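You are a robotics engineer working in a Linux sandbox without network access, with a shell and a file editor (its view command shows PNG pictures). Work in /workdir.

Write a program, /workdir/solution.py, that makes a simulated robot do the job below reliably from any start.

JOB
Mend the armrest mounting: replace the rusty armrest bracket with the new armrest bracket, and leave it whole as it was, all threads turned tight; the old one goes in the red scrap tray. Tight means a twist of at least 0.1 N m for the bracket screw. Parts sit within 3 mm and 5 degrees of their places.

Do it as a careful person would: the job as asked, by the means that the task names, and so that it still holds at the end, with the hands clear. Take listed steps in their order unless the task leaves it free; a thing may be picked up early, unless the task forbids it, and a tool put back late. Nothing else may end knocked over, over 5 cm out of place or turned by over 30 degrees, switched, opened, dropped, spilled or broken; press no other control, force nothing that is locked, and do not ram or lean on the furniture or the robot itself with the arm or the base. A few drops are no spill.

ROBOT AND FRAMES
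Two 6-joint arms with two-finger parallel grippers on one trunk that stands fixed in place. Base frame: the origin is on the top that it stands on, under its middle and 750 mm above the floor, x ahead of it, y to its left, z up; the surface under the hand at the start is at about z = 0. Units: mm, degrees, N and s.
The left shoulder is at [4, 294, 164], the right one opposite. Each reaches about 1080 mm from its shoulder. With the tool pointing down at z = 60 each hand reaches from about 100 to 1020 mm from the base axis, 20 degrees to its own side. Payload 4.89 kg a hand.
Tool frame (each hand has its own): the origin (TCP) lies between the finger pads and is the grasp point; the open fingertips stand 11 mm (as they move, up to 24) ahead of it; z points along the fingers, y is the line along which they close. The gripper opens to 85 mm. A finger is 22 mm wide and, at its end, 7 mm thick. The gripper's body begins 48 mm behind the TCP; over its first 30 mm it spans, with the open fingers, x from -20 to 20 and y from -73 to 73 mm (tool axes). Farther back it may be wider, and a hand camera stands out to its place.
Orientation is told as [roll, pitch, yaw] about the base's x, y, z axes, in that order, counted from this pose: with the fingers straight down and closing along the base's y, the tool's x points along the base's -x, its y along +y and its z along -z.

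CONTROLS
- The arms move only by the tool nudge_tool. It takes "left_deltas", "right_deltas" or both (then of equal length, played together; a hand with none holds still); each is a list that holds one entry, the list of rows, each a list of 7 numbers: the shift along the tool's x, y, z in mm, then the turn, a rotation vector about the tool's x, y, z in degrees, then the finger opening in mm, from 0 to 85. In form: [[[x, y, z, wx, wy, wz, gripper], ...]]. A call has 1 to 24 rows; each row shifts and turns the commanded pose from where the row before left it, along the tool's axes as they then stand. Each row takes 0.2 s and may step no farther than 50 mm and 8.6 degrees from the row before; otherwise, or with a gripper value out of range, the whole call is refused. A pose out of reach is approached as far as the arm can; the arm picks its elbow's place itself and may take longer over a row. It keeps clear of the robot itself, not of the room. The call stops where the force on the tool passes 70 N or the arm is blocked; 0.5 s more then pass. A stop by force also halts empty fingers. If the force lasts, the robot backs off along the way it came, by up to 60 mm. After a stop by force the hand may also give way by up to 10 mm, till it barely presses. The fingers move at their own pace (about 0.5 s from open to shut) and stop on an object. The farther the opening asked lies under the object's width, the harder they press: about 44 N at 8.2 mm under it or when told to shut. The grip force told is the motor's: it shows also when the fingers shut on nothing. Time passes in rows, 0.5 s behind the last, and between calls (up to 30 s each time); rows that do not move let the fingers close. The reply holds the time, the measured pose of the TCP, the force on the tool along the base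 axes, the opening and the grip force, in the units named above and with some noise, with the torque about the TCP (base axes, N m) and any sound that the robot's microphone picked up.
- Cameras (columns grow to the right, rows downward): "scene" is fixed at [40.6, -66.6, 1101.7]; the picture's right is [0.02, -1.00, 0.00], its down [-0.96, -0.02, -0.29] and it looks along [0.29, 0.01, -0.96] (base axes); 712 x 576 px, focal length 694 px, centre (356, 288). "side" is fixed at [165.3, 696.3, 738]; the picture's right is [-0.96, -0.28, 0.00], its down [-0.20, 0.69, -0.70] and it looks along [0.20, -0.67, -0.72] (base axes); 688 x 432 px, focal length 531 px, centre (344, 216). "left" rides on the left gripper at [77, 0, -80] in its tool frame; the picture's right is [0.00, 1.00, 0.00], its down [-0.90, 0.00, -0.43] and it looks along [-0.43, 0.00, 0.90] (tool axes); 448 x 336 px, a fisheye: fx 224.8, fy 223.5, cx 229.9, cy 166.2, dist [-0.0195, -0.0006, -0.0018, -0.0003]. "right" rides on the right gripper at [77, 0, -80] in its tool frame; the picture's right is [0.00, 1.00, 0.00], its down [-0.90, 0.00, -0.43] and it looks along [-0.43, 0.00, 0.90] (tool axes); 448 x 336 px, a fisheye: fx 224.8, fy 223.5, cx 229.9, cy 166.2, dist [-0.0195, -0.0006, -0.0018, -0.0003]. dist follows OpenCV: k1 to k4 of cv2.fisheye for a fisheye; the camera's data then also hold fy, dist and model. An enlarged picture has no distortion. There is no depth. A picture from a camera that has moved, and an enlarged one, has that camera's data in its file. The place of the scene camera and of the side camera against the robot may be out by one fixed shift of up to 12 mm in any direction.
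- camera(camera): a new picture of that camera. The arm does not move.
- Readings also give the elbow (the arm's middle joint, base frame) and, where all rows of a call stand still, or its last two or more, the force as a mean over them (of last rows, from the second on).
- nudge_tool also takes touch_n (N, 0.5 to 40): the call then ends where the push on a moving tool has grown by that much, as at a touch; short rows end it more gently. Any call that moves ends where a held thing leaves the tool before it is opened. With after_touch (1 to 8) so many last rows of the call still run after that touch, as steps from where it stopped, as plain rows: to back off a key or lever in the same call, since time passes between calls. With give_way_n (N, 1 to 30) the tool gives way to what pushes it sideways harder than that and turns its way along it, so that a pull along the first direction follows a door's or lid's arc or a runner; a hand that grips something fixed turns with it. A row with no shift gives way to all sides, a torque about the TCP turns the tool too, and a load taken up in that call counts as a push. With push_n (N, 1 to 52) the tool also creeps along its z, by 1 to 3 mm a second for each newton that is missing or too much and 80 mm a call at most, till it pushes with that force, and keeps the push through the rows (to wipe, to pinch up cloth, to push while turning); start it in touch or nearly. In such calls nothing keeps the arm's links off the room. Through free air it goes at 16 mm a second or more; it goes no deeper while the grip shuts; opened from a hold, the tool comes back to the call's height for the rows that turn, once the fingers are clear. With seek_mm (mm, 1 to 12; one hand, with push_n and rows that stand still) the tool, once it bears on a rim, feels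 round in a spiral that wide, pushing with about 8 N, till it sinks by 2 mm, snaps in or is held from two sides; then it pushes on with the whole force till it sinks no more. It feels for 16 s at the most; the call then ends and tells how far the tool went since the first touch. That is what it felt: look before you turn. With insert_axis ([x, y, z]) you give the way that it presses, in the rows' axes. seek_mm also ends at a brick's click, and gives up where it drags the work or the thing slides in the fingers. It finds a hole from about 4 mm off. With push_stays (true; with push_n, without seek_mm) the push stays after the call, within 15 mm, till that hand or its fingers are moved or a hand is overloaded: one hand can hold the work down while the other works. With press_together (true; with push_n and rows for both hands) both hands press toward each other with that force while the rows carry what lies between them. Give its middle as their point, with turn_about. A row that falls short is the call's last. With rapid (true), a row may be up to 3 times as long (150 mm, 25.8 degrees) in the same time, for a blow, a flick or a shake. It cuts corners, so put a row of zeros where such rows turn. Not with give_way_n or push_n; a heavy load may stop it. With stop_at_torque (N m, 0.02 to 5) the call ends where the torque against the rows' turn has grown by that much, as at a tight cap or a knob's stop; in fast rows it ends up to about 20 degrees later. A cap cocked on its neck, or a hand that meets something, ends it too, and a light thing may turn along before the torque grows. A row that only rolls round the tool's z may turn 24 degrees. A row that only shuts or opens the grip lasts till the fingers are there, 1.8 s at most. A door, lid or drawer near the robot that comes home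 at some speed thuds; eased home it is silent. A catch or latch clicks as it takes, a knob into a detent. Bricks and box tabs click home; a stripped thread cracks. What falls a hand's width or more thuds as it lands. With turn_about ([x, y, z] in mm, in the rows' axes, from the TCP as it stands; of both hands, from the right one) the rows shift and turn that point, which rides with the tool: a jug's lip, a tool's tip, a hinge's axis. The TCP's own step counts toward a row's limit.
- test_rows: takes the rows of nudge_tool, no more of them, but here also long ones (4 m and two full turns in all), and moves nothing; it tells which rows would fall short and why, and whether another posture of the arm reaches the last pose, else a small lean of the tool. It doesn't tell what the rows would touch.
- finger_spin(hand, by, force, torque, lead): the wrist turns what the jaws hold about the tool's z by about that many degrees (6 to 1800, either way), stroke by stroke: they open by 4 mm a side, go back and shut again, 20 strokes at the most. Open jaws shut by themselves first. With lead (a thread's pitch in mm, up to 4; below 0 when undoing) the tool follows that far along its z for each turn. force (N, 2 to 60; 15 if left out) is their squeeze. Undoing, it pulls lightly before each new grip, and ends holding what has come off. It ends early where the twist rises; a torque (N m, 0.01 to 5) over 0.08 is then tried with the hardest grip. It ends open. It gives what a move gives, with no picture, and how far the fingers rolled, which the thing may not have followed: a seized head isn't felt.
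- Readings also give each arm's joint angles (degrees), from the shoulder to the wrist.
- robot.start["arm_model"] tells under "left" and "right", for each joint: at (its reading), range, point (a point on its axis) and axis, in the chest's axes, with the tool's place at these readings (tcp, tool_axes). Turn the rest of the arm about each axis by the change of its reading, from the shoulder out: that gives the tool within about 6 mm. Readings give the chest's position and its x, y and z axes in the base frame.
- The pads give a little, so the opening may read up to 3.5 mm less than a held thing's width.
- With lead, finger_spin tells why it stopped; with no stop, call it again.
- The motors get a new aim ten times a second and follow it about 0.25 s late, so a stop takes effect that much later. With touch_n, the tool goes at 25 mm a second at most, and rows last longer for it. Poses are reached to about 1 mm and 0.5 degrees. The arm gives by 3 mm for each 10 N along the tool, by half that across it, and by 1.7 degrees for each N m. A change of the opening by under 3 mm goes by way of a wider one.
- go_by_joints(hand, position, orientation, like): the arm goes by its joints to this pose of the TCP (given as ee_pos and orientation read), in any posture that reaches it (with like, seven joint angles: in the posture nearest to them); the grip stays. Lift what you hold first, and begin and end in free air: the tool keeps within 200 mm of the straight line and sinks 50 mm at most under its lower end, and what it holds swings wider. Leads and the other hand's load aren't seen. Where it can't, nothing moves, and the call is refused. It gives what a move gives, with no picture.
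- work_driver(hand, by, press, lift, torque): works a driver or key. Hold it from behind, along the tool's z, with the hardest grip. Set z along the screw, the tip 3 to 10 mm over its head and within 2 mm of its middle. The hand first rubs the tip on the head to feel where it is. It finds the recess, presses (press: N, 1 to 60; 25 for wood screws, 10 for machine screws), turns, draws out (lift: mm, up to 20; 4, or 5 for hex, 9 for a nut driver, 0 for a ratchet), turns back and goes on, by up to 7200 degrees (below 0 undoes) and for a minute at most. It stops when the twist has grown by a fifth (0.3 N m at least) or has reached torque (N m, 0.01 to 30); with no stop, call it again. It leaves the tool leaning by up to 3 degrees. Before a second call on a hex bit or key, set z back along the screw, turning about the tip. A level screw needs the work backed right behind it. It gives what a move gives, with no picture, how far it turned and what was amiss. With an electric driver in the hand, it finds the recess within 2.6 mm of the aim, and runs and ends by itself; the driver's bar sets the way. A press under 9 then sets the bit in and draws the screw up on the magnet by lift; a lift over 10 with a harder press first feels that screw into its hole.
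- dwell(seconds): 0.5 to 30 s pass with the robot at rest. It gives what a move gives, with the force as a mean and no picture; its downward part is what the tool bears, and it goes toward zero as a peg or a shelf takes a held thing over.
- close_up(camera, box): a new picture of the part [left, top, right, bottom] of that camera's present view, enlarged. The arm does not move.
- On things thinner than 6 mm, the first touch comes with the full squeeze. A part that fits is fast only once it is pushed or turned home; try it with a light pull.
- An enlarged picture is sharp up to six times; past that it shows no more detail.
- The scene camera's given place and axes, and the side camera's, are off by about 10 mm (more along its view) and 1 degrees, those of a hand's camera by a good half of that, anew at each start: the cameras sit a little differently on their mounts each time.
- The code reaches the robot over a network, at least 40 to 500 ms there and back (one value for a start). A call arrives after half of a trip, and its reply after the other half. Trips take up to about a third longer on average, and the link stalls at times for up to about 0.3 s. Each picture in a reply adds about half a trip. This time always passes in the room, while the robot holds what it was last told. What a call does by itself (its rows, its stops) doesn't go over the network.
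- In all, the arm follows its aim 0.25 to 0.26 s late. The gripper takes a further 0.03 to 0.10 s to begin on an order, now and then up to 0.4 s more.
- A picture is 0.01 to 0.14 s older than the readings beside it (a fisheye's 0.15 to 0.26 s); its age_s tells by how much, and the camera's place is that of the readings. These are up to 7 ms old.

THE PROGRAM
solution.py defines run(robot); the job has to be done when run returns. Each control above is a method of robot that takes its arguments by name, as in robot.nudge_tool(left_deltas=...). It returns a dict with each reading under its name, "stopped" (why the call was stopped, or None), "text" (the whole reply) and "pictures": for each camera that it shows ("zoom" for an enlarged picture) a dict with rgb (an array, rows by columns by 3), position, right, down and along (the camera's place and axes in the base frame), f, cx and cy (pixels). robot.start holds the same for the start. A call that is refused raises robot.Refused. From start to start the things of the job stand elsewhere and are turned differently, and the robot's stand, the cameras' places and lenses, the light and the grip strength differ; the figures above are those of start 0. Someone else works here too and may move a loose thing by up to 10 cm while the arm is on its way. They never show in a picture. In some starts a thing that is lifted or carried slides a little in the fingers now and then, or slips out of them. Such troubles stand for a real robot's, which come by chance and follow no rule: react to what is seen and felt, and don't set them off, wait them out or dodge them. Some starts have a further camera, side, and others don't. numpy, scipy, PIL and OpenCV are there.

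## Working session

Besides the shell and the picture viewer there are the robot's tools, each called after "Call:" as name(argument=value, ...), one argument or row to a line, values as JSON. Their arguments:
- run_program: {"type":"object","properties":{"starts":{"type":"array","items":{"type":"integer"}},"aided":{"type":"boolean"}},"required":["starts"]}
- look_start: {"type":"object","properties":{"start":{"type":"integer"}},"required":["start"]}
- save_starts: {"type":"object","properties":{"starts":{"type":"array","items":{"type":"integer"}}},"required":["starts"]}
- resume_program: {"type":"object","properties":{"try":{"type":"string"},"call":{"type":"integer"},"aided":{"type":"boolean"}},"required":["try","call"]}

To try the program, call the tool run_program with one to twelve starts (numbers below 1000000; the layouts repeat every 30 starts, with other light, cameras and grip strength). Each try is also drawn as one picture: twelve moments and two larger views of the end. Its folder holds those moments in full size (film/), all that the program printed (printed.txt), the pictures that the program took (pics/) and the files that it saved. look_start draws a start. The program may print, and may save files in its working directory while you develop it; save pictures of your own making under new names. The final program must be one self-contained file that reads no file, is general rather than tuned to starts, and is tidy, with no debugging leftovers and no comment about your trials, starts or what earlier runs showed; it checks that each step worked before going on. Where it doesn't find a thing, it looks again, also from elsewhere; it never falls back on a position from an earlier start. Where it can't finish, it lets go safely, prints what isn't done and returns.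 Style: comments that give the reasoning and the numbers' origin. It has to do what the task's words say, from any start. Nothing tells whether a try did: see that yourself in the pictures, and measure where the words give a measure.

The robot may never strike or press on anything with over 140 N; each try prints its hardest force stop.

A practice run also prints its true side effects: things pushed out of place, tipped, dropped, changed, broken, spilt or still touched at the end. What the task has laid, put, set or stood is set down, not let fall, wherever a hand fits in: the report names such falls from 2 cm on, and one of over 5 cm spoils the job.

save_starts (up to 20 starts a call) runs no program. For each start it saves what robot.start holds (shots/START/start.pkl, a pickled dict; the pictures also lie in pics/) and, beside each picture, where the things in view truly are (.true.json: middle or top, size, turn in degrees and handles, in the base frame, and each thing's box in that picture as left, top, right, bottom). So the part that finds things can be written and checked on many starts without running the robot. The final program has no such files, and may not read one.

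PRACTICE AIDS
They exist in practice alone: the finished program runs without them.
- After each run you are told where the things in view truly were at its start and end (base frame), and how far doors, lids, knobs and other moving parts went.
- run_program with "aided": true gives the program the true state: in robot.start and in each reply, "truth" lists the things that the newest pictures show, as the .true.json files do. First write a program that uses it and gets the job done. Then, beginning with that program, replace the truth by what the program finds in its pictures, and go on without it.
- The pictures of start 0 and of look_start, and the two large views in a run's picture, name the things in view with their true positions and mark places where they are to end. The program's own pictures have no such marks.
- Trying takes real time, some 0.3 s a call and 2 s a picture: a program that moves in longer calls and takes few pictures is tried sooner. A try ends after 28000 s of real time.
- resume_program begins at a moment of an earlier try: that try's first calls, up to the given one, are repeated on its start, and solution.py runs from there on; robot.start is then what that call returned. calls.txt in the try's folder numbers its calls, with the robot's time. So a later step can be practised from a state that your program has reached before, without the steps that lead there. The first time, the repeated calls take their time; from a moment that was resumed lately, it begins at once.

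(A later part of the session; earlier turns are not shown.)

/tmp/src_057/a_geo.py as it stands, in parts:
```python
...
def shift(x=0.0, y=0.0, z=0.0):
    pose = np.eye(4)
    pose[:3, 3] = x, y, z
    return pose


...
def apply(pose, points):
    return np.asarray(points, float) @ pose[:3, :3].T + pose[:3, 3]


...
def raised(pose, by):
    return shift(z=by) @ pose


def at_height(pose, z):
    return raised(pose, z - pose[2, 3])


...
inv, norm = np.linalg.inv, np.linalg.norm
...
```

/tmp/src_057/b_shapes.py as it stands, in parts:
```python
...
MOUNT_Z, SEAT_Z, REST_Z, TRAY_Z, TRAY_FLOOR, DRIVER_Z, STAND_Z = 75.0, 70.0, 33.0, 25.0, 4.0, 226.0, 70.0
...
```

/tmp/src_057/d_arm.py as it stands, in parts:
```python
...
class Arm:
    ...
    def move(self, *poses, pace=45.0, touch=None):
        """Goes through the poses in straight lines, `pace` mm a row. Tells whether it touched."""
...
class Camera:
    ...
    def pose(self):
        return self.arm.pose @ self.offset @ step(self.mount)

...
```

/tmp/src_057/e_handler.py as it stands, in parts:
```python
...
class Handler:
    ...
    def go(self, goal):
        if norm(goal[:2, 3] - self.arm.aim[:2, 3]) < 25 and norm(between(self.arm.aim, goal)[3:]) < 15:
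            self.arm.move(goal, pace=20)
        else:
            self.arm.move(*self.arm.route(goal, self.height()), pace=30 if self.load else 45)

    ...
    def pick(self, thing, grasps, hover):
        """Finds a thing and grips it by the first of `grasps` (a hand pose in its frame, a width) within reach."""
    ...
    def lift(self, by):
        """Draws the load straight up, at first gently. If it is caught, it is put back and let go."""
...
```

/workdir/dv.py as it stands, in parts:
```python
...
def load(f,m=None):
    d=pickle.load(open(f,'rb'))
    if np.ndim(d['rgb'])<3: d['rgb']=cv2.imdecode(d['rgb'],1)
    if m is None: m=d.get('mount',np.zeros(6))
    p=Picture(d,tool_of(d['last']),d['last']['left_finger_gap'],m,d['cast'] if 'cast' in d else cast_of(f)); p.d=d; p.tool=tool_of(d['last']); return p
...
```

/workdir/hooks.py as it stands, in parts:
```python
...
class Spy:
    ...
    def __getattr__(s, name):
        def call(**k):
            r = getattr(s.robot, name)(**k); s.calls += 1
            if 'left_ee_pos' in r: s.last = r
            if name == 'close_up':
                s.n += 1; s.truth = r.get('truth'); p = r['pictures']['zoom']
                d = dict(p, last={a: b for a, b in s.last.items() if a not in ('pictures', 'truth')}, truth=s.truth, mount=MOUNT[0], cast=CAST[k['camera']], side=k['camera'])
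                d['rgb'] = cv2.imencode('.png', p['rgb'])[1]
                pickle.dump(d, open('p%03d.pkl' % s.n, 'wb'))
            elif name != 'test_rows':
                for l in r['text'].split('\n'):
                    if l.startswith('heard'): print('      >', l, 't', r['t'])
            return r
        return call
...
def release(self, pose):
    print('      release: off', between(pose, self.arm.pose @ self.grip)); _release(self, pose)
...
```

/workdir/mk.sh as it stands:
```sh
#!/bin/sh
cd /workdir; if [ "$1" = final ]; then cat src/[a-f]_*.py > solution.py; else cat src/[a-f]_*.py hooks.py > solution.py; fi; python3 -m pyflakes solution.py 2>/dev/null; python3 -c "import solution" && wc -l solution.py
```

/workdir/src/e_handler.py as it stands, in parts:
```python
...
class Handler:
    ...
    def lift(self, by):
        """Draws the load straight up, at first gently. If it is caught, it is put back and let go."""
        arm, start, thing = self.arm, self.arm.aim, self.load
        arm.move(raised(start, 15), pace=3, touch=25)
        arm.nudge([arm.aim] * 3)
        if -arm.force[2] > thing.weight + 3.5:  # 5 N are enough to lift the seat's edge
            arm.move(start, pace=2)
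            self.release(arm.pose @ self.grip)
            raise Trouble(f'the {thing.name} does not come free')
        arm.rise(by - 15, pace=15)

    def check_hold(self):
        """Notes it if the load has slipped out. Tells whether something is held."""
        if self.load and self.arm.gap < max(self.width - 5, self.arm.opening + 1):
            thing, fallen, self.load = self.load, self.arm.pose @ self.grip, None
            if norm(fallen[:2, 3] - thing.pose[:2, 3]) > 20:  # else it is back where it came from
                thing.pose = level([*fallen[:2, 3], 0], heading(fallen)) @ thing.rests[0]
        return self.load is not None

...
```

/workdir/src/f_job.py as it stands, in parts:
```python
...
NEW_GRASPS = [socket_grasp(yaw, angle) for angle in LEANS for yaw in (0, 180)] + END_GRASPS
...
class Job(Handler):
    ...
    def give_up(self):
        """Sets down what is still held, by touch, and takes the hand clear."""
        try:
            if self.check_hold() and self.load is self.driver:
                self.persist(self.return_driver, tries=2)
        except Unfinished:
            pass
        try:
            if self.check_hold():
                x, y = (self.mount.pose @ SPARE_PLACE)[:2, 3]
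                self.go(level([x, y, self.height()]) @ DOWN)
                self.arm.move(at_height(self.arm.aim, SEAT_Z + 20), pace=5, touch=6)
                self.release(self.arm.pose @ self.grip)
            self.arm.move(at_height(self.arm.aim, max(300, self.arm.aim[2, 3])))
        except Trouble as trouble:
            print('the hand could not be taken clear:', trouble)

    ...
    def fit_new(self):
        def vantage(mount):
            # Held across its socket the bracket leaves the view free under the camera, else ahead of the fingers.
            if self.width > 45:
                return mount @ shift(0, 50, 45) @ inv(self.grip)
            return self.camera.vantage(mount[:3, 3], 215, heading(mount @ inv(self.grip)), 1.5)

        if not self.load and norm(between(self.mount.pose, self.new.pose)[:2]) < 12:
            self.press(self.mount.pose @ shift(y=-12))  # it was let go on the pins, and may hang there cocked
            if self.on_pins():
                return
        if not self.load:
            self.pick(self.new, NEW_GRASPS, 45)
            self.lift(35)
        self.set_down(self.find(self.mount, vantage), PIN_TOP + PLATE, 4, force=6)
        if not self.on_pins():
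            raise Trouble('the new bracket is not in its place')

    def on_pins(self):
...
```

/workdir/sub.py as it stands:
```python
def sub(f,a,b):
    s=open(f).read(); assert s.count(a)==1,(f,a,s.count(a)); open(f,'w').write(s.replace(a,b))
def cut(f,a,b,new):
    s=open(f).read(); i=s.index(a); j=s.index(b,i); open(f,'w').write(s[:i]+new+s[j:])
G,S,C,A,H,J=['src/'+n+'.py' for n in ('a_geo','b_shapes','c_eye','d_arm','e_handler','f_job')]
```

View /workdir/v/a.png

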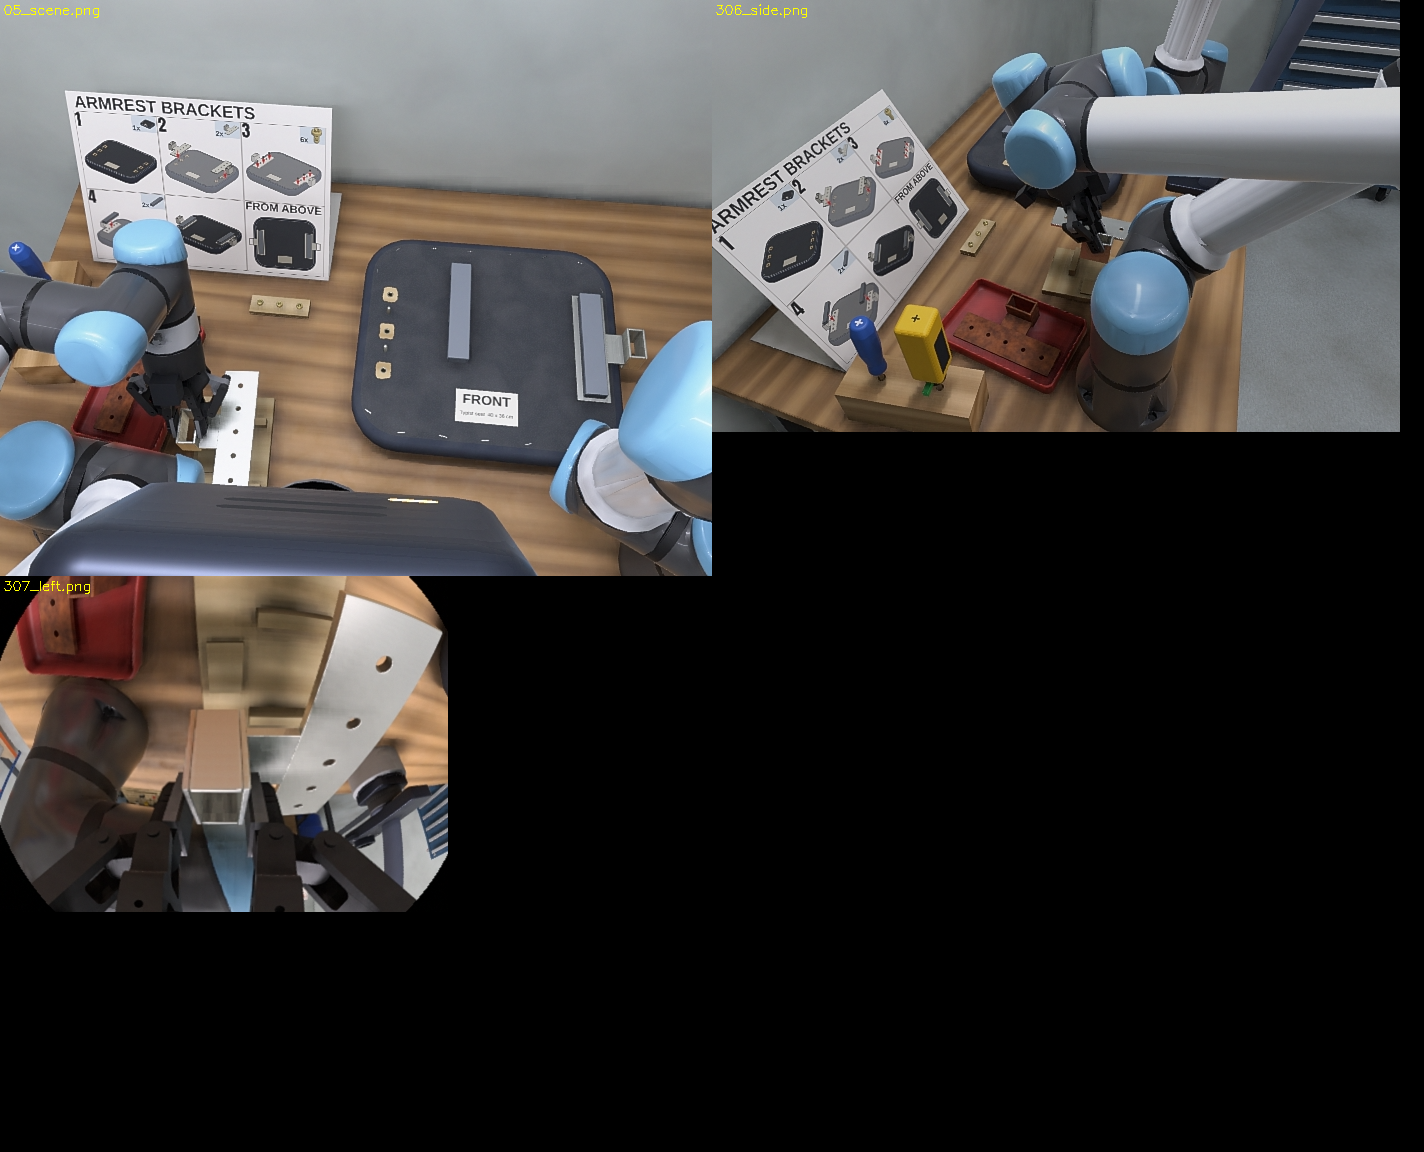

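```bash
cd /workdir && cat > e59.py <<'E'
from sub import *
sub(H,'''        """Draws the load straight up, at first gently. If it is caught, it is put back and let go."""''',
'''        """Draws the load straight up, at first gently. If it is caught, it is set down again and let go."""''')
sub(H,'''            arm.move(start, pace=2)
            self.release(arm.pose @ self.grip)
''','''            arm.move(start, pace=2)
            self.let_down()
''')
sub(H,'''    def check_hold(self):''','''    def let_down(self):
        """Lowers the load by touch onto whatever is under it, and lets go."""
        arm = self.arm
        lowest = apply(arm.aim @ self.grip, self.load.shape.points)[:, 2].min()
        arm.move(raised(arm.aim, -lowest - 5), pace=3, touch=4)
        self.release(arm.pose @ self.grip)

    def check_hold(self):''')
sub(J,'''                self.arm.move(at_height(self.arm.aim, SEAT_Z + 20), pace=5, touch=6)
                self.release(self.arm.pose @ self.grip)
''','''                self.let_down()
''')
sub(J,'''            self.pick(self.new, NEW_GRASPS, 45)
            self.lift(35)
''','''            self.pick(self.new, NEW_GRASPS, 45)
            self.lift(max(35, REST_Z + 40 - self.new.pose[2, 3]))
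            # Near the arm's foot the shoulder's housing overhangs the plate's end, so the bracket is drawn out first.
            if norm(self.new.pose[:2, 3] - self.arm.foot) < 300:
                self.arm.move(shift(max(0, 240 - self.new.pose[0, 3])) @ self.arm.aim, pace=15)
''')
sub('hooks.py',"if l.startswith('heard'): print('      >', l, 't', r['t'])","if l.startswith('heard'): print('      >', l, 't', r['t'])\n                    elif 'leant' in l or 'out of reach' in l: print('NOTE', l[:150])")
E
python3 e59.py; ./mk.sh; awk 'length>120' src/*.py; python3 - <<'E'
import pickle,numpy as np
L=pickle.load(open('layouts.pkl','rb')); print(type(L), (L[0] if not isinstance(L,dict) else list(L.items())[0]))
E
```

```text
1815 solution.py
<class 'dict'> (0, {'armrest bracket': (304.0, 89.0, 37.0, -105.0), 'screw cover': (405.0, -95.0, 84.0, -90.0), 'rusty armrest bracket': (405.0, -70.0, 79.0, -90.0), 'typist seat': (405.0, -250.0, 43.0, -90.0), 'seat leaflet': (628.0, 211.0, 133.0, -91.0), 'screw block': (465.0, 90.0, 6.0, -90.0), 'bracket rest': (304.0, 89.0, 14.0, -105.0), 'electric cross screwdriver': (263.0, 429.0, 159.0, 15.0), 'cross screwdriver': (344.0, 450.0, 101.0, 15.0), 'red scrap tray': (243.0, 256.0, 13.0, -90.0), 'tool block': None})
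```

```bash
cd /workdir && python3 - <<'E'
import pickle,numpy as np
L=pickle.load(open('layouts.pkl','rb'))
for k,v in sorted(L.items(),key=lambda kv:np.hypot(kv[1]['armrest bracket'][0]-60,kv[1]['armrest bracket'][1]-420) if kv[1]['armrest bracket'] else 0)[:14]:
    b=v['armrest bracket']; print(k,b,round(np.hypot(b[0]-60,b[1]-420)) if b else None,v['red scrap tray'],v['screw block'])
E
grep -l "leant" runs/*/printed.txt runs/*/calls.txt 2>/dev/null | head
```

```text
16 (153.0, 222.0, 37.0, -86.0) 219 (260.0, 388.0, 13.0, -98.0) (415.0, 190.0, 6.0, -90.0)
15 (185.0, 214.0, 37.0, -93.0) 241 (294.0, 383.0, 13.0, -88.0) (365.0, 190.0, 6.0, -90.0)
27 (233.0, 224.0, 37.0, -91.0) 261 (256.0, 392.0, 13.0, -91.0) (415.0, 190.0, 6.0, -90.0)
25 (169.0, 172.0, 37.0, -103.0) 271 None (415.0, 140.0, 6.0, -90.0)
9 (207.0, 192.0, 37.0, -94.0) 271 (359.0, 397.0, 13.0, -93.0) (465.0, 190.0, 6.0, -90.0)
2 (219.0, 197.0, 37.0, -54.0) 274 (353.0, 395.0, 13.0, -92.0) (465.0, 190.0, 6.0, -90.0)
24 (197.0, 177.0, 37.0, -82.0) 279 (323.0, 373.0, 13.0, -77.0) (465.0, 190.0, 6.0, -90.0)
12 (246.0, 204.0, 37.0, -74.0) 285 (327.0, 393.0, 13.0, -90.0) (465.0, 190.0, 6.0, -90.0)
21 (243.0, 194.0, 37.0, -129.0) 291 (339.0, 405.0, 13.0, -85.0) (465.0, 190.0, 6.0, -90.0)
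26 (195.0, 158.0, 37.0, -80.0) 295 None (465.0, 190.0, 6.0, -90.0)
1 (264.0, 203.0, 37.0, -116.0) 298 (333.0, 404.0, 13.0, -90.0) (465.0, 190.0, 6.0, -90.0)
7 (271.0, 208.0, 37.0, -105.0) 299 (345.0, 410.0, 13.0, -90.0) (465.0, 190.0, 6.0, -90.0)
6 (231.0, 154.0, 37.0, -103.0) 316 (329.0, 334.0, 13.0, -96.0) (465.0, 140.0, 6.0, -90.0)
14 (173.0, 123.0, 37.0, -91.0) 318 (282.0, 284.0, 13.0, -92.0) (415.0, 140.0, 6.0, -90.0)
runs/059_start316/printed.txt
```

Call:
run_program(
  starts=[346,345,357,355,332,354,351,356,331,337,330,359],
  aided=true,
)

```text
start 346: the program ran to its end; ended at 931 s after 553 calls; force stops 0; side effects: none; picture: runs/060_start346/film.png
truly, at the start (base frame, mm): armrest bracket middle [153.0, 222.0, 37.0], turned -86.0 degrees; armrest bracket middle [355.0, -330.0, 79.0], turned 90.0 degrees; screw cover middle [355.0, 5.0, 84.0], turned -90.0 degrees; screw cover middle [355.0, -305.0, 84.0], turned -90.0 degrees; rusty armrest bracket middle [355.0, 30.0, 79.0], turned -90.0 degrees; scrap top [260.0, 388.0, 4.0], turned -98.0 degrees; seat leaflet middle [572.0, 324.0, 133.0], turned -90.0 degrees; typist seat middle [355.0, -150.0, 43.0], turned -90.0 degrees; cross screwdriver middle [380.0, 555.0, 101.0], turned 8.0 degrees; electric cross screwdriver middle [297.0, 543.0, 159.0], turned 8.0 degrees; screw block middle [415.0, 190.0, 6.0], turned -90.0 degrees; way bar (green end pushed in: it drives in; red: o middle [296.0, 548.0, 108.0], slid to -5.0 (shut -5.0, open 5.0)
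truly, at the end (base frame, mm): armrest bracket middle [353.0, 31.0, 79.0], turned -90.0 degrees; armrest bracket middle [355.0, -329.0, 79.0], turned 90.0 degrees; screw cover middle [354.0, 6.0, 84.0], turned -90.0 degrees; screw cover middle [355.0, -304.0, 84.0], turned -90.0 degrees; rusty armrest bracket middle [258.0, 388.0, 21.0], turned 82.0 degrees; scrap top [260.0, 388.0, 4.0], turned -98.0 degrees; typist seat middle [354.0, -149.0, 43.0], turned -90.0 degrees; screw block middle [415.0, 191.0, 6.0], turned -90.0 degrees; bracket rest middle [153.0, 222.0, 14.0], turned -86.0 degrees; seat leaflet middle [572.0, 324.0, 133.0], turned -90.0 degrees
truly, parts that move: way bar (green end pushed in: it drives in; red: o slides from -5 (shut) to 5 (open) mm: -5 at the start, -5 to 5 on the way, 5 at the end; electric cross screwdriver shaft turns from 0 (shut) to 360 (open) degrees: 0 at the start, 0 to 17352.1 on the way, 8483.3 at the end
NOTE left hand out of reach, approached as far as the arm can: row 1 (row 1: the arm would meet the robot's body; short by 3.0 mm and 0.0 degrees)   [t 451, call 258]
trouble: the hand has not got to where it was sent   [t 451, call 258]
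trouble: the new bracket stopped 14.8 mm short of its place   [t 518, call 314]
trouble: the screw is not felt to be tight   [t 823, call 490]

start 345: the program ran to its end; ended at 902 s after 462 calls; force stops 0; side effects: none; picture: runs/060_start345/film.png
truly, at the start (base frame, mm): armrest bracket middle [185.0, 214.0, 37.0], turned -93.0 degrees; armrest bracket middle [305.0, -330.0, 79.0], turned 90.0 degrees; screw cover middle [305.0, 5.0, 84.0], turned -90.0 degrees; screw cover middle [305.0, -305.0, 84.0], turned -90.0 degrees; rusty armrest bracket middle [305.0, 30.0, 79.0], turned -90.0 degrees; scrap top [294.0, 383.0, 4.0], turned -88.0 degrees; seat leaflet middle [530.0, 314.0, 133.0], turned -90.0 degrees; typist seat middle [305.0, -150.0, 43.0], turned -90.0 degrees; cross screwdriver middle [343.0, 562.0, 101.0], turned 1.0 degrees; electric cross screwdriver middle [260.0, 562.0, 159.0], turned 1.0 degrees
truly, at the end (base frame, mm): armrest bracket middle [305.0, 30.0, 79.0], turned -90.0 degrees; armrest bracket middle [305.0, -330.0, 79.0], turned 90.0 degrees; screw cover middle [305.0, 5.0, 84.0], turned -90.0 degrees; screw cover middle [305.0, -305.0, 84.0], turned -90.0 degrees; rusty armrest bracket middle [294.0, 383.0, 21.0], turned 92.0 degrees; scrap top [294.0, 383.0, 4.0], turned -88.0 degrees; typist seat middle [305.0, -150.0, 43.0], turned -90.0 degrees; screw block middle [365.0, 190.0, 6.0], turned -90.0 degrees; bracket rest middle [185.0, 214.0, 14.0], turned -93.0 degrees; seat leaflet middle [530.0, 314.0, 133.0], turned -90.0 degrees
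truly, parts that move: way bar (green end pushed in: it drives in; red: o slides from -5 (shut) to 5 (open) mm: -5 at the start, -5 to 5 on the way, 5 at the end; electric cross screwdriver shaft turns from 0 (shut) to 360 (open) degrees: 0 at the start, -0.1 to 16777.2 on the way, 8674.4 at the end

start 357: the program ran to its end; ended at 691 s after 488 calls; force stops 0; side effects: none; picture: runs/060_start357/film.png
truly, at the start (base frame, mm): armrest bracket middle [233.0, 224.0, 37.0], turned -91.0 degrees; armrest bracket middle [355.0, -330.0, 79.0], turned 90.0 degrees; screw cover middle [355.0, 5.0, 84.0], turned -90.0 degrees; screw cover middle [355.0, -305.0, 84.0], turned -90.0 degrees; rusty armrest bracket middle [355.0, 30.0, 79.0], turned -90.0 degrees; scrap top [256.0, 392.0, 4.0], turned -91.0 degrees; typist seat middle [355.0, -150.0, 43.0], turned -90.0 degrees; seat leaflet middle [573.0, 389.0, 133.0], turned -91.0 degrees; screw block middle [415.0, 190.0, 6.0], turned -90.0 degrees
truly, at the end (base frame, mm): armrest bracket middle [353.0, 30.0, 79.0], turned -90.0 degrees; armrest bracket middle [355.0, -330.0, 79.0], turned 90.0 degrees; screw cover middle [354.0, 5.0, 84.0], turned -89.0 degrees; screw cover middle [355.0, -305.0, 84.0], turned -90.0 degrees; rusty armrest bracket middle [255.0, 393.0, 21.0], turned 90.0 degrees; scrap top [256.0, 392.0, 4.0], turned -91.0 degrees; typist seat middle [354.0, -150.0, 43.0], turned -90.0 degrees; screw block middle [415.0, 190.0, 6.0], turned -90.0 degrees; bracket rest middle [233.0, 224.0, 14.0], turned -91.0 degrees
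truly, parts that move: way bar (green end pushed in: it drives in; red: o slides from -5 (shut) to 5 (open) mm: -5 at the start, -5 to 5 on the way, 5 at the end; electric cross screwdriver shaft turns from 0 (shut) to 360 (open) degrees: 0 at the start, 0 to 14818.6 on the way, 5943.8 at the end
trouble: the screw is not felt to be tight   [t 579, call 407]

start 355: the program ran to its end; ended at 743 s after 451 calls; force stops 0; side effects: none; picture: runs/060_start355/film.png
truly, at the start (base frame, mm): armrest bracket middle [169.0, 172.0, 37.0], turned -103.0 degrees; armrest bracket middle [355.0, -380.0, 79.0], turned 90.0 degrees; screw cover middle [355.0, -45.0, 84.0], turned -90.0 degrees; screw cover middle [355.0, -355.0, 84.0], turned -90.0 degrees; rusty armrest bracket middle [355.0, -20.0, 79.0], turned -90.0 degrees; scrap top [285.0, 335.0, 4.0], turned -90.0 degrees; seat leaflet middle [570.0, 313.0, 133.0], turned -90.0 degrees; screw block middle [415.0, 140.0, 6.0], turned -90.0 degrees; typist seat middle [355.0, -200.0, 43.0], turned -90.0 degrees; cross screwdriver middle [388.0, 495.0, 101.0], turned 14.0 degrees
truly, at the end (base frame, mm): armrest bracket middle [356.0, -20.0, 79.0], turned -90.0 degrees; armrest bracket middle [355.0, -380.0, 79.0], turned 90.0 degrees; screw cover middle [355.0, -45.0, 84.0], turned -90.0 degrees; screw cover middle [355.0, -355.0, 84.0], turned -90.0 degrees; rusty armrest bracket middle [274.0, 334.0, 21.0], turned 90.0 degrees; scrap top [285.0, 335.0, 4.0], turned -90.0 degrees; typist seat middle [355.0, -200.0, 43.0], turned -90.0 degrees; screw block middle [415.0, 140.0, 6.0], turned -90.0 degrees; bracket rest middle [168.0, 172.0, 14.0], turned -103.0 degrees
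truly, parts that move: way bar (green end pushed in: it drives in; red: o slides from -5 (shut) to 5 (open) mm: -5 at the start, -5 to 5 on the way, 5 at the end; electric cross screwdriver shaft turns from 0 (shut) to 360 (open) degrees: 0 at the start, 0 to 15482.9 on the way, 7620.1 at the end

start 332: the program ran to its end; ended at 825 s after 479 calls; force stops 0; side effects: none; picture: runs/060_start332/film.png
truly, at the start (base frame, mm): armrest bracket middle [219.0, 197.0, 37.0], turned -54.0 degrees; armrest bracket middle [405.0, -330.0, 79.0], turned 90.0 degrees; screw cover middle [405.0, 5.0, 84.0], turned -90.0 degrees; screw cover middle [405.0, -305.0, 84.0], turned -90.0 degrees; rusty armrest bracket middle [405.0, 30.0, 79.0], turned -90.0 degrees; scrap top [353.0, 395.0, 4.0], turned -92.0 degrees; seat leaflet middle [622.0, 325.0, 133.0], turned -91.0 degrees; screw block middle [465.0, 190.0, 6.0], turned -90.0 degrees; cross screwdriver middle [361.0, 528.0, 101.0], turned -7.0 degrees; typist seat middle [405.0, -150.0, 43.0], turned -90.0 degrees; red scrap tray middle [353.0, 395.0, 13.0], turned -92.0 degrees; electric cross screwdriver middle [278.0, 539.0, 159.0], turned -7.0 degrees; way bar (green end pushed in: it drives in; red: o middle [278.0, 544.0, 108.0], slid to -5.0 (shut -5.0, open 5.0); tool block middle [320.0, 533.0, 35.0], turned -7.0 degrees; electric cross screwdriver shaft middle [278.0, 538.0, 55.0], turned to 0.0 degrees (shut 0.0, open 360.0)
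truly, at the end (base frame, mm): armrest bracket middle [406.0, 30.0, 79.0], turned -90.0 degrees; armrest bracket middle [405.0, -330.0, 79.0], turned 90.0 degrees; screw cover middle [406.0, 5.0, 84.0], turned -90.0 degrees; screw cover middle [405.0, -305.0, 84.0], turned -90.0 degrees; rusty armrest bracket middle [353.0, 394.0, 21.0], turned 88.0 degrees; scrap top [354.0, 395.0, 4.0], turned -92.0 degrees; typist seat middle [405.0, -150.0, 43.0], turned -90.0 degrees; screw block middle [465.0, 190.0, 6.0], turned -90.0 degrees; bracket rest middle [219.0, 197.0, 14.0], turned -54.0 degrees; seat leaflet middle [622.0, 325.0, 133.0], turned -91.0 degrees
truly, parts that move: way bar (green end pushed in: it drives in; red: o slides from -5 (shut) to 5 (open) mm: -5 at the start, -5 to 5 on the way, 5 at the end; electric cross screwdriver shaft turns from 0 (shut) to 360 (open) degrees: 0 at the start, -0.3 to 15709.5 on the way, 8357.6 at the end
trouble: stopped in row 1 (left hand): the held thing left the tool; the commanded pose is now the measured one   [t 785, call 451]

start 354: the program ran to its end; ended at 671 s after 474 calls; force stops 0; side effects: none; picture: runs/060_start354/film.png
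truly, at the start (base frame, mm): armrest bracket middle [197.0, 177.0, 37.0], turned -82.0 degrees; armrest bracket middle [405.0, -330.0, 79.0], turned 90.0 degrees; screw cover middle [405.0, 5.0, 84.0], turned -90.0 degrees; screw cover middle [405.0, -305.0, 84.0], turned -90.0 degrees; rusty armrest bracket middle [405.0, 30.0, 79.0], turned -90.0 degrees; scrap top [323.0, 373.0, 4.0], turned -77.0 degrees; seat leaflet middle [611.0, 349.0, 133.0], turned -85.0 degrees; typist seat middle [405.0, -150.0, 43.0], turned -90.0 degrees; screw block middle [465.0, 190.0, 6.0], turned -90.0 degrees; cross screwdriver middle [346.0, 528.0, 101.0], turned -6.0 degrees; red scrap tray middle [323.0, 373.0, 13.0], turned -77.0 degrees; electric cross screwdriver middle [263.0, 538.0, 159.0], turned -6.0 degrees
truly, at the end (base frame, mm): armrest bracket middle [404.0, 30.0, 79.0], turned -90.0 degrees; armrest bracket middle [405.0, -330.0, 79.0], turned 90.0 degrees; screw cover middle [405.0, 5.0, 84.0], turned -90.0 degrees; screw cover middle [405.0, -305.0, 84.0], turned -90.0 degrees; rusty armrest bracket middle [324.0, 370.0, 21.0], turned 103.0 degrees; scrap top [323.0, 373.0, 4.0], turned -77.0 degrees; typist seat middle [405.0, -150.0, 43.0], turned -90.0 degrees; screw block middle [465.0, 190.0, 6.0], turned -90.0 degrees; bracket rest middle [197.0, 177.0, 14.0], turned -82.0 degrees; seat leaflet middle [611.0, 349.0, 133.0], turned -85.0 degrees
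truly, parts that move: way bar (green end pushed in: it drives in; red: o slides from -5 (shut) to 5 (open) mm: -5 at the start, -5 to 5 on the way, 5 at the end; electric cross screwdriver shaft turns from 0 (shut) to 360 (open) degrees: 0 at the start, -0.1 to 14116.9 on the way, 5355.2 at the end
trouble: the screw is not felt to be tight   [t 560, call 393]

start 351: the program ran to its end; ended at 711 s after 480 calls; force stops 0; side effects: none; picture: runs/060_start351/film.png
truly, at the start (base frame, mm): armrest bracket middle [243.0, 194.0, 37.0], turned -129.0 degrees; armrest bracket middle [405.0, -330.0, 79.0], turned 90.0 degrees; screw cover middle [405.0, 5.0, 84.0], turned -90.0 degrees; screw cover middle [405.0, -305.0, 84.0], turned -90.0 degrees; rusty armrest bracket middle [405.0, 30.0, 79.0], turned -90.0 degrees; scrap top [339.0, 405.0, 4.0], turned -85.0 degrees; seat leaflet middle [609.0, 345.0, 133.0], turned -90.0 degrees; screw block middle [465.0, 190.0, 6.0], turned -90.0 degrees; typist seat middle [405.0, -150.0, 43.0], turned -90.0 degrees; cross screwdriver middle [407.0, 555.0, 101.0], turned -1.0 degrees; red scrap tray middle [339.0, 405.0, 13.0], turned -85.0 degrees; electric cross screwdriver middle [323.0, 557.0, 159.0], turned -1.0 degrees; bracket rest middle [243.0, 194.0, 14.0], turned -129.0 degrees; way bar (green end pushed in: it drives in; red: o middle [323.0, 562.0, 108.0], slid to -5.0 (shut -5.0, open 5.0); tool block middle [366.0, 556.0, 35.0], turned -1.0 degrees; electric cross screwdriver shaft middle [323.0, 557.0, 55.0], turned to 0.0 degrees (shut 0.0, open 360.0)
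truly, at the end (base frame, mm): armrest bracket middle [406.0, 30.0, 79.0], turned -90.0 degrees; armrest bracket middle [405.0, -330.0, 79.0], turned 90.0 degrees; screw cover middle [406.0, 5.0, 84.0], turned -90.0 degrees; screw cover middle [405.0, -305.0, 84.0], turned -90.0 degrees; rusty armrest bracket middle [340.0, 403.0, 21.0], turned 94.0 degrees; scrap top [339.0, 405.0, 4.0], turned -85.0 degrees; typist seat middle [405.0, -150.0, 43.0], turned -90.0 degrees; screw block middle [465.0, 189.0, 6.0], turned -90.0 degrees; bracket rest middle [243.0, 194.0, 14.0], turned -129.0 degrees; seat leaflet middle [609.0, 345.0, 133.0], turned -90.0 degrees
truly, parts that move: way bar (green end pushed in: it drives in; red: o slides from -5 (shut) to 5 (open) mm: -5 at the start, -5 to 5 on the way, 5 at the end; electric cross screwdriver shaft turns from 0 (shut) to 360 (open) degrees: 0 at the start, -0.2 to 14806.3 on the way, 5397.8 at the end

start 356: the program ran to its end; ended at 682 s after 478 calls; force stops 0; side effects: none; picture: runs/060_start356/film.png
truly, at the start (base frame, mm): armrest bracket middle [195.0, 158.0, 37.0], turned -80.0 degrees; armrest bracket middle [405.0, -330.0, 79.0], turned 90.0 degrees; screw cover middle [405.0, 5.0, 84.0], turned -90.0 degrees; screw cover middle [405.0, -305.0, 84.0], turned -90.0 degrees; rusty armrest bracket middle [405.0, 30.0, 79.0], turned -90.0 degrees; scrap top [270.0, 348.0, 4.0], turned -94.0 degrees; seat leaflet middle [610.0, 350.0, 133.0], turned -87.0 degrees; typist seat middle [405.0, -150.0, 43.0], turned -90.0 degrees; screw block middle [465.0, 190.0, 6.0], turned -90.0 degrees; cross screwdriver middle [403.0, 535.0, 101.0], turned 5.0 degrees; electric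 cross screwdriver middle [320.0, 528.0, 159.0], turned 5.0 degrees
truly, at the end (base frame, mm): armrest bracket middle [404.0, 31.0, 79.0], turned -90.0 degrees; armrest bracket middle [405.0, -329.0, 79.0], turned 90.0 degrees; screw cover middle [404.0, 6.0, 84.0], turned -89.0 degrees; screw cover middle [405.0, -304.0, 84.0], turned -90.0 degrees; rusty armrest bracket middle [271.0, 346.0, 21.0], turned 86.0 degrees; scrap top [270.0, 348.0, 4.0], turned -94.0 degrees; typist seat middle [405.0, -149.0, 43.0], turned -90.0 degrees; screw block middle [465.0, 191.0, 6.0], turned -90.0 degrees; bracket rest middle [195.0, 158.0, 14.0], turned -80.0 degrees; seat leaflet middle [610.0, 350.0, 133.0], turned -87.0 degrees
truly, parts that move: way bar (green end pushed in: it drives in; red: o slides from -5 (shut) to 5 (open) mm: -5 at the start, -5 to 5 on the way, 5 at the end; electric cross screwdriver shaft turns from 0 (shut) to 360 (open) degrees: 0 at the start, 0 to 14620 on the way, 6357.9 at the end

start 331: the program ran to its end; ended at 720 s after 456 calls; force stops 0; side effects: none; picture: runs/060_start331/film.png
truly, at the start (base frame, mm): armrest bracket middle [264.0, 203.0, 37.0], turned -116.0 degrees; armrest bracket middle [405.0, -330.0, 79.0], turned 90.0 degrees; screw cover middle [405.0, 5.0, 84.0], turned -90.0 degrees; screw cover middle [405.0, -305.0, 84.0], turned -90.0 degrees; rusty armrest bracket middle [405.0, 30.0, 79.0], turned -90.0 degrees; scrap top [333.0, 404.0, 4.0], turned -90.0 degrees; typist seat middle [405.0, -150.0, 43.0], turned -90.0 degrees; seat leaflet middle [601.0, 339.0, 133.0], turned -92.0 degrees; screw block middle [465.0, 190.0, 6.0], turned -90.0 degrees; cross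 screwdriver middle [423.0, 536.0, 101.0], turned -1.0 degrees; electric cross screwdriver middle [339.0, 538.0, 159.0], turned -1.0 degrees; bracket rest middle [264.0, 203.0, 14.0], turned -116.0 degrees; red scrap tray middle [333.0, 404.0, 13.0], turned -90.0 degrees; way bar (green end pushed in: it drives in; red: o middle [339.0, 543.0, 108.0], slid to -5.0 (shut -5.0, open 5.0)
truly, at the end (base frame, mm): armrest bracket middle [405.0, 30.0, 79.0], turned -89.0 degrees; armrest bracket middle [405.0, -330.0, 79.0], turned 90.0 degrees; screw cover middle [405.0, 5.0, 84.0], turned -89.0 degrees; screw cover middle [405.0, -305.0, 84.0], turned -90.0 degrees; rusty armrest bracket middle [334.0, 403.0, 21.0], turned 89.0 degrees; scrap top [333.0, 404.0, 4.0], turned -90.0 degrees; typist seat middle [405.0, -150.0, 43.0], turned -90.0 degrees; screw block middle [465.0, 190.0, 6.0], turned -90.0 degrees; bracket rest middle [264.0, 203.0, 14.0], turned -116.0 degrees; seat leaflet middle [601.0, 339.0, 133.0], turned -92.0 degrees
truly, parts that move: way bar (green end pushed in: it drives in; red: o slides from -5 (shut) to 5 (open) mm: -5 at the start, -5 to 5 on the way, 5 at the end; electric cross screwdriver shaft turns from 0 (shut) to 360 (open) degrees: 0 at the start, 0 to 15078.1 on the way, 7365.9 at the end

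start 337: the program ran to its end; ended at 686 s after 480 calls; force stops 0; side effects: none; picture: runs/060_start337/film.png
truly, at the start (base frame, mm): armrest bracket middle [271.0, 208.0, 37.0], turned -105.0 degrees; armrest bracket middle [405.0, -330.0, 79.0], turned 90.0 degrees; screw cover middle [405.0, 5.0, 84.0], turned -90.0 degrees; screw cover middle [405.0, -305.0, 84.0], turned -90.0 degrees; rusty armrest bracket middle [405.0, 30.0, 79.0], turned -90.0 degrees; scrap top [345.0, 410.0, 4.0], turned -90.0 degrees; seat leaflet middle [602.0, 339.0, 133.0], turned -89.0 degrees; screw block middle [465.0, 190.0, 6.0], turned -90.0 degrees; typist seat middle [405.0, -150.0, 43.0], turned -90.0 degrees; cross screwdriver middle [427.0, 553.0, 101.0], turned 3.0 degrees; electric cross screwdriver middle [343.0, 551.0, 159.0], turned 3.0 degrees
truly, at the end (base frame, mm): armrest bracket middle [405.0, 29.0, 79.0], turned -90.0 degrees; armrest bracket middle [405.0, -331.0, 79.0], turned 90.0 degrees; screw cover middle [404.0, 4.0, 84.0], turned -89.0 degrees; screw cover middle [405.0, -306.0, 84.0], turned -90.0 degrees; rusty armrest bracket middle [346.0, 408.0, 21.0], turned 90.0 degrees; scrap top [345.0, 410.0, 4.0], turned -90.0 degrees; typist seat middle [405.0, -151.0, 43.0], turned -90.0 degrees; screw block middle [465.0, 190.0, 6.0], turned -90.0 degrees; bracket rest middle [271.0, 208.0, 14.0], turned -105.0 degrees; seat leaflet middle [602.0, 339.0, 133.0], turned -89.0 degrees
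truly, parts that move: way bar (green end pushed in: it drives in; red: o slides from -5 (shut) to 5 (open) mm: -5 at the start, -5 to 5 on the way, 5 at the end; electric cross screwdriver shaft turns from 0 (shut) to 360 (open) degrees: 0 at the start, 0 to 14979 on the way, 5855.6 at the end
trouble: the screw is not felt to be tight   [t 573, call 400]

start 330: the program ran to its end; ended at 794 s after 468 calls; force stops 0; side effects: none; picture: runs/060_start330/film.png
truly, at the start (base frame, mm): armrest bracket middle [304.0, 89.0, 37.0], turned -105.0 degrees; armrest bracket middle [405.0, -430.0, 79.0], turned 90.0 degrees; screw cover middle [405.0, -95.0, 84.0], turned -90.0 degrees; screw cover middle [405.0, -405.0, 84.0], turned -90.0 degrees; rusty armrest bracket middle [405.0, -70.0, 79.0], turned -90.0 degrees; scrap top [243.0, 256.0, 4.0], turned -90.0 degrees; seat leaflet middle [628.0, 211.0, 133.0], turned -91.0 degrees; screw block middle [465.0, 90.0, 6.0], turned -90.0 degrees; typist seat middle [405.0, -250.0, 43.0], turned -90.0 degrees; bracket rest middle [304.0, 89.0, 14.0], turned -105.0 degrees; electric cross screwdriver middle [263.0, 429.0, 159.0], turned 15.0 degrees; cross screwdriver middle [344.0, 450.0, 101.0], turned 15.0 degrees; red scrap tray middle [243.0, 256.0, 13.0], turned -90.0 degrees
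truly, at the end (base frame, mm): armrest bracket middle [403.0, -69.0, 79.0], turned -90.0 degrees; armrest bracket middle [406.0, -429.0, 79.0], turned 90.0 degrees; screw cover middle [404.0, -94.0, 84.0], turned -90.0 degrees; screw cover middle [405.0, -404.0, 84.0], turned -90.0 degrees; rusty armrest bracket middle [244.0, 255.0, 21.0], turned 89.0 degrees; scrap top [243.0, 256.0, 4.0], turned -90.0 degrees; typist seat middle [405.0, -249.0, 43.0], turned -90.0 degrees; screw block middle [465.0, 91.0, 6.0], turned -90.0 degrees; bracket rest middle [304.0, 89.0, 14.0], turned -105.0 degrees; seat leaflet middle [628.0, 211.0, 133.0], turned -91.0 degrees
truly, parts that move: way bar (green end pushed in: it drives in; red: o slides from -5 (shut) to 5 (open) mm: -5 at the start, -5 to 5 on the way, 5 at the end; electric cross screwdriver shaft turns from 0 (shut) to 360 (open) degrees: 0 at the start, 0 to 17673 on the way, 9543.9 at the end

start 359: the program ran to its end; ended at 697 s after 460 calls; force stops 0; side effects: none; picture: runs/060_start359/film.png
truly, at the start (base frame, mm): armrest bracket middle [298.0, 165.0, 37.0], turned -104.0 degrees; armrest bracket middle [405.0, -380.0, 79.0], turned 90.0 degrees; screw cover middle [405.0, -45.0, 84.0], turned -90.0 degrees; screw cover middle [405.0, -355.0, 84.0], turned -90.0 degrees; rusty armrest bracket middle [405.0, -20.0, 79.0], turned -90.0 degrees; scrap top [321.0, 340.0, 4.0], turned -85.0 degrees; seat leaflet middle [609.0, 315.0, 133.0], turned -90.0 degrees; screw block middle [465.0, 140.0, 6.0], turned -90.0 degrees; cross screwdriver middle [414.0, 495.0, 101.0], turned 8.0 degrees; typist seat middle [405.0, -200.0, 43.0], turned -90.0 degrees; bracket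 rest middle [298.0, 165.0, 14.0], turned -104.0 degrees; electric cross screwdriver middle [331.0, 484.0, 159.0], turned 8.0 degrees; red scrap tray middle [321.0, 340.0, 13.0], turned -85.0 degrees; way bar (green end pushed in: it drives in; red: o middle [331.0, 489.0, 108.0], slid to -5.0 (shut -5.0, open 5.0); tool block middle [374.0, 489.0, 35.0], turned 8.0 degrees; electric cross screwdriver shaft middle [332.0, 483.0, 55.0], turned to 0.0 degrees (shut 0.0, open 360.0)
truly, at the end (base frame, mm): armrest bracket middle [405.0, -20.0, 79.0], turned -90.0 degrees; armrest bracket middle [405.0, -380.0, 79.0], turned 90.0 degrees; screw cover middle [405.0, -45.0, 84.0], turned -90.0 degrees; screw cover middle [405.0, -355.0, 84.0], turned -90.0 degrees; rusty armrest bracket middle [322.0, 339.0, 21.0], turned 95.0 degrees; scrap top [321.0, 340.0, 4.0], turned -85.0 degrees; typist seat middle [405.0, -200.0, 43.0], turned -90.0 degrees; screw block middle [466.0, 140.0, 6.0], turned -90.0 degrees; bracket rest middle [298.0, 165.0, 14.0], turned -104.0 degrees
truly, parts that move: way bar (green end pushed in: it drives in; red: o slides from -5 (shut) to 5 (open) mm: -5 at the start, -5 to 5 on the way, 5 at the end; electric cross screwdriver shaft turns from 0 (shut) to 360 (open) degrees: 0 at the start, 0 to 14916.5 on the way, 7573.3 at the end
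```

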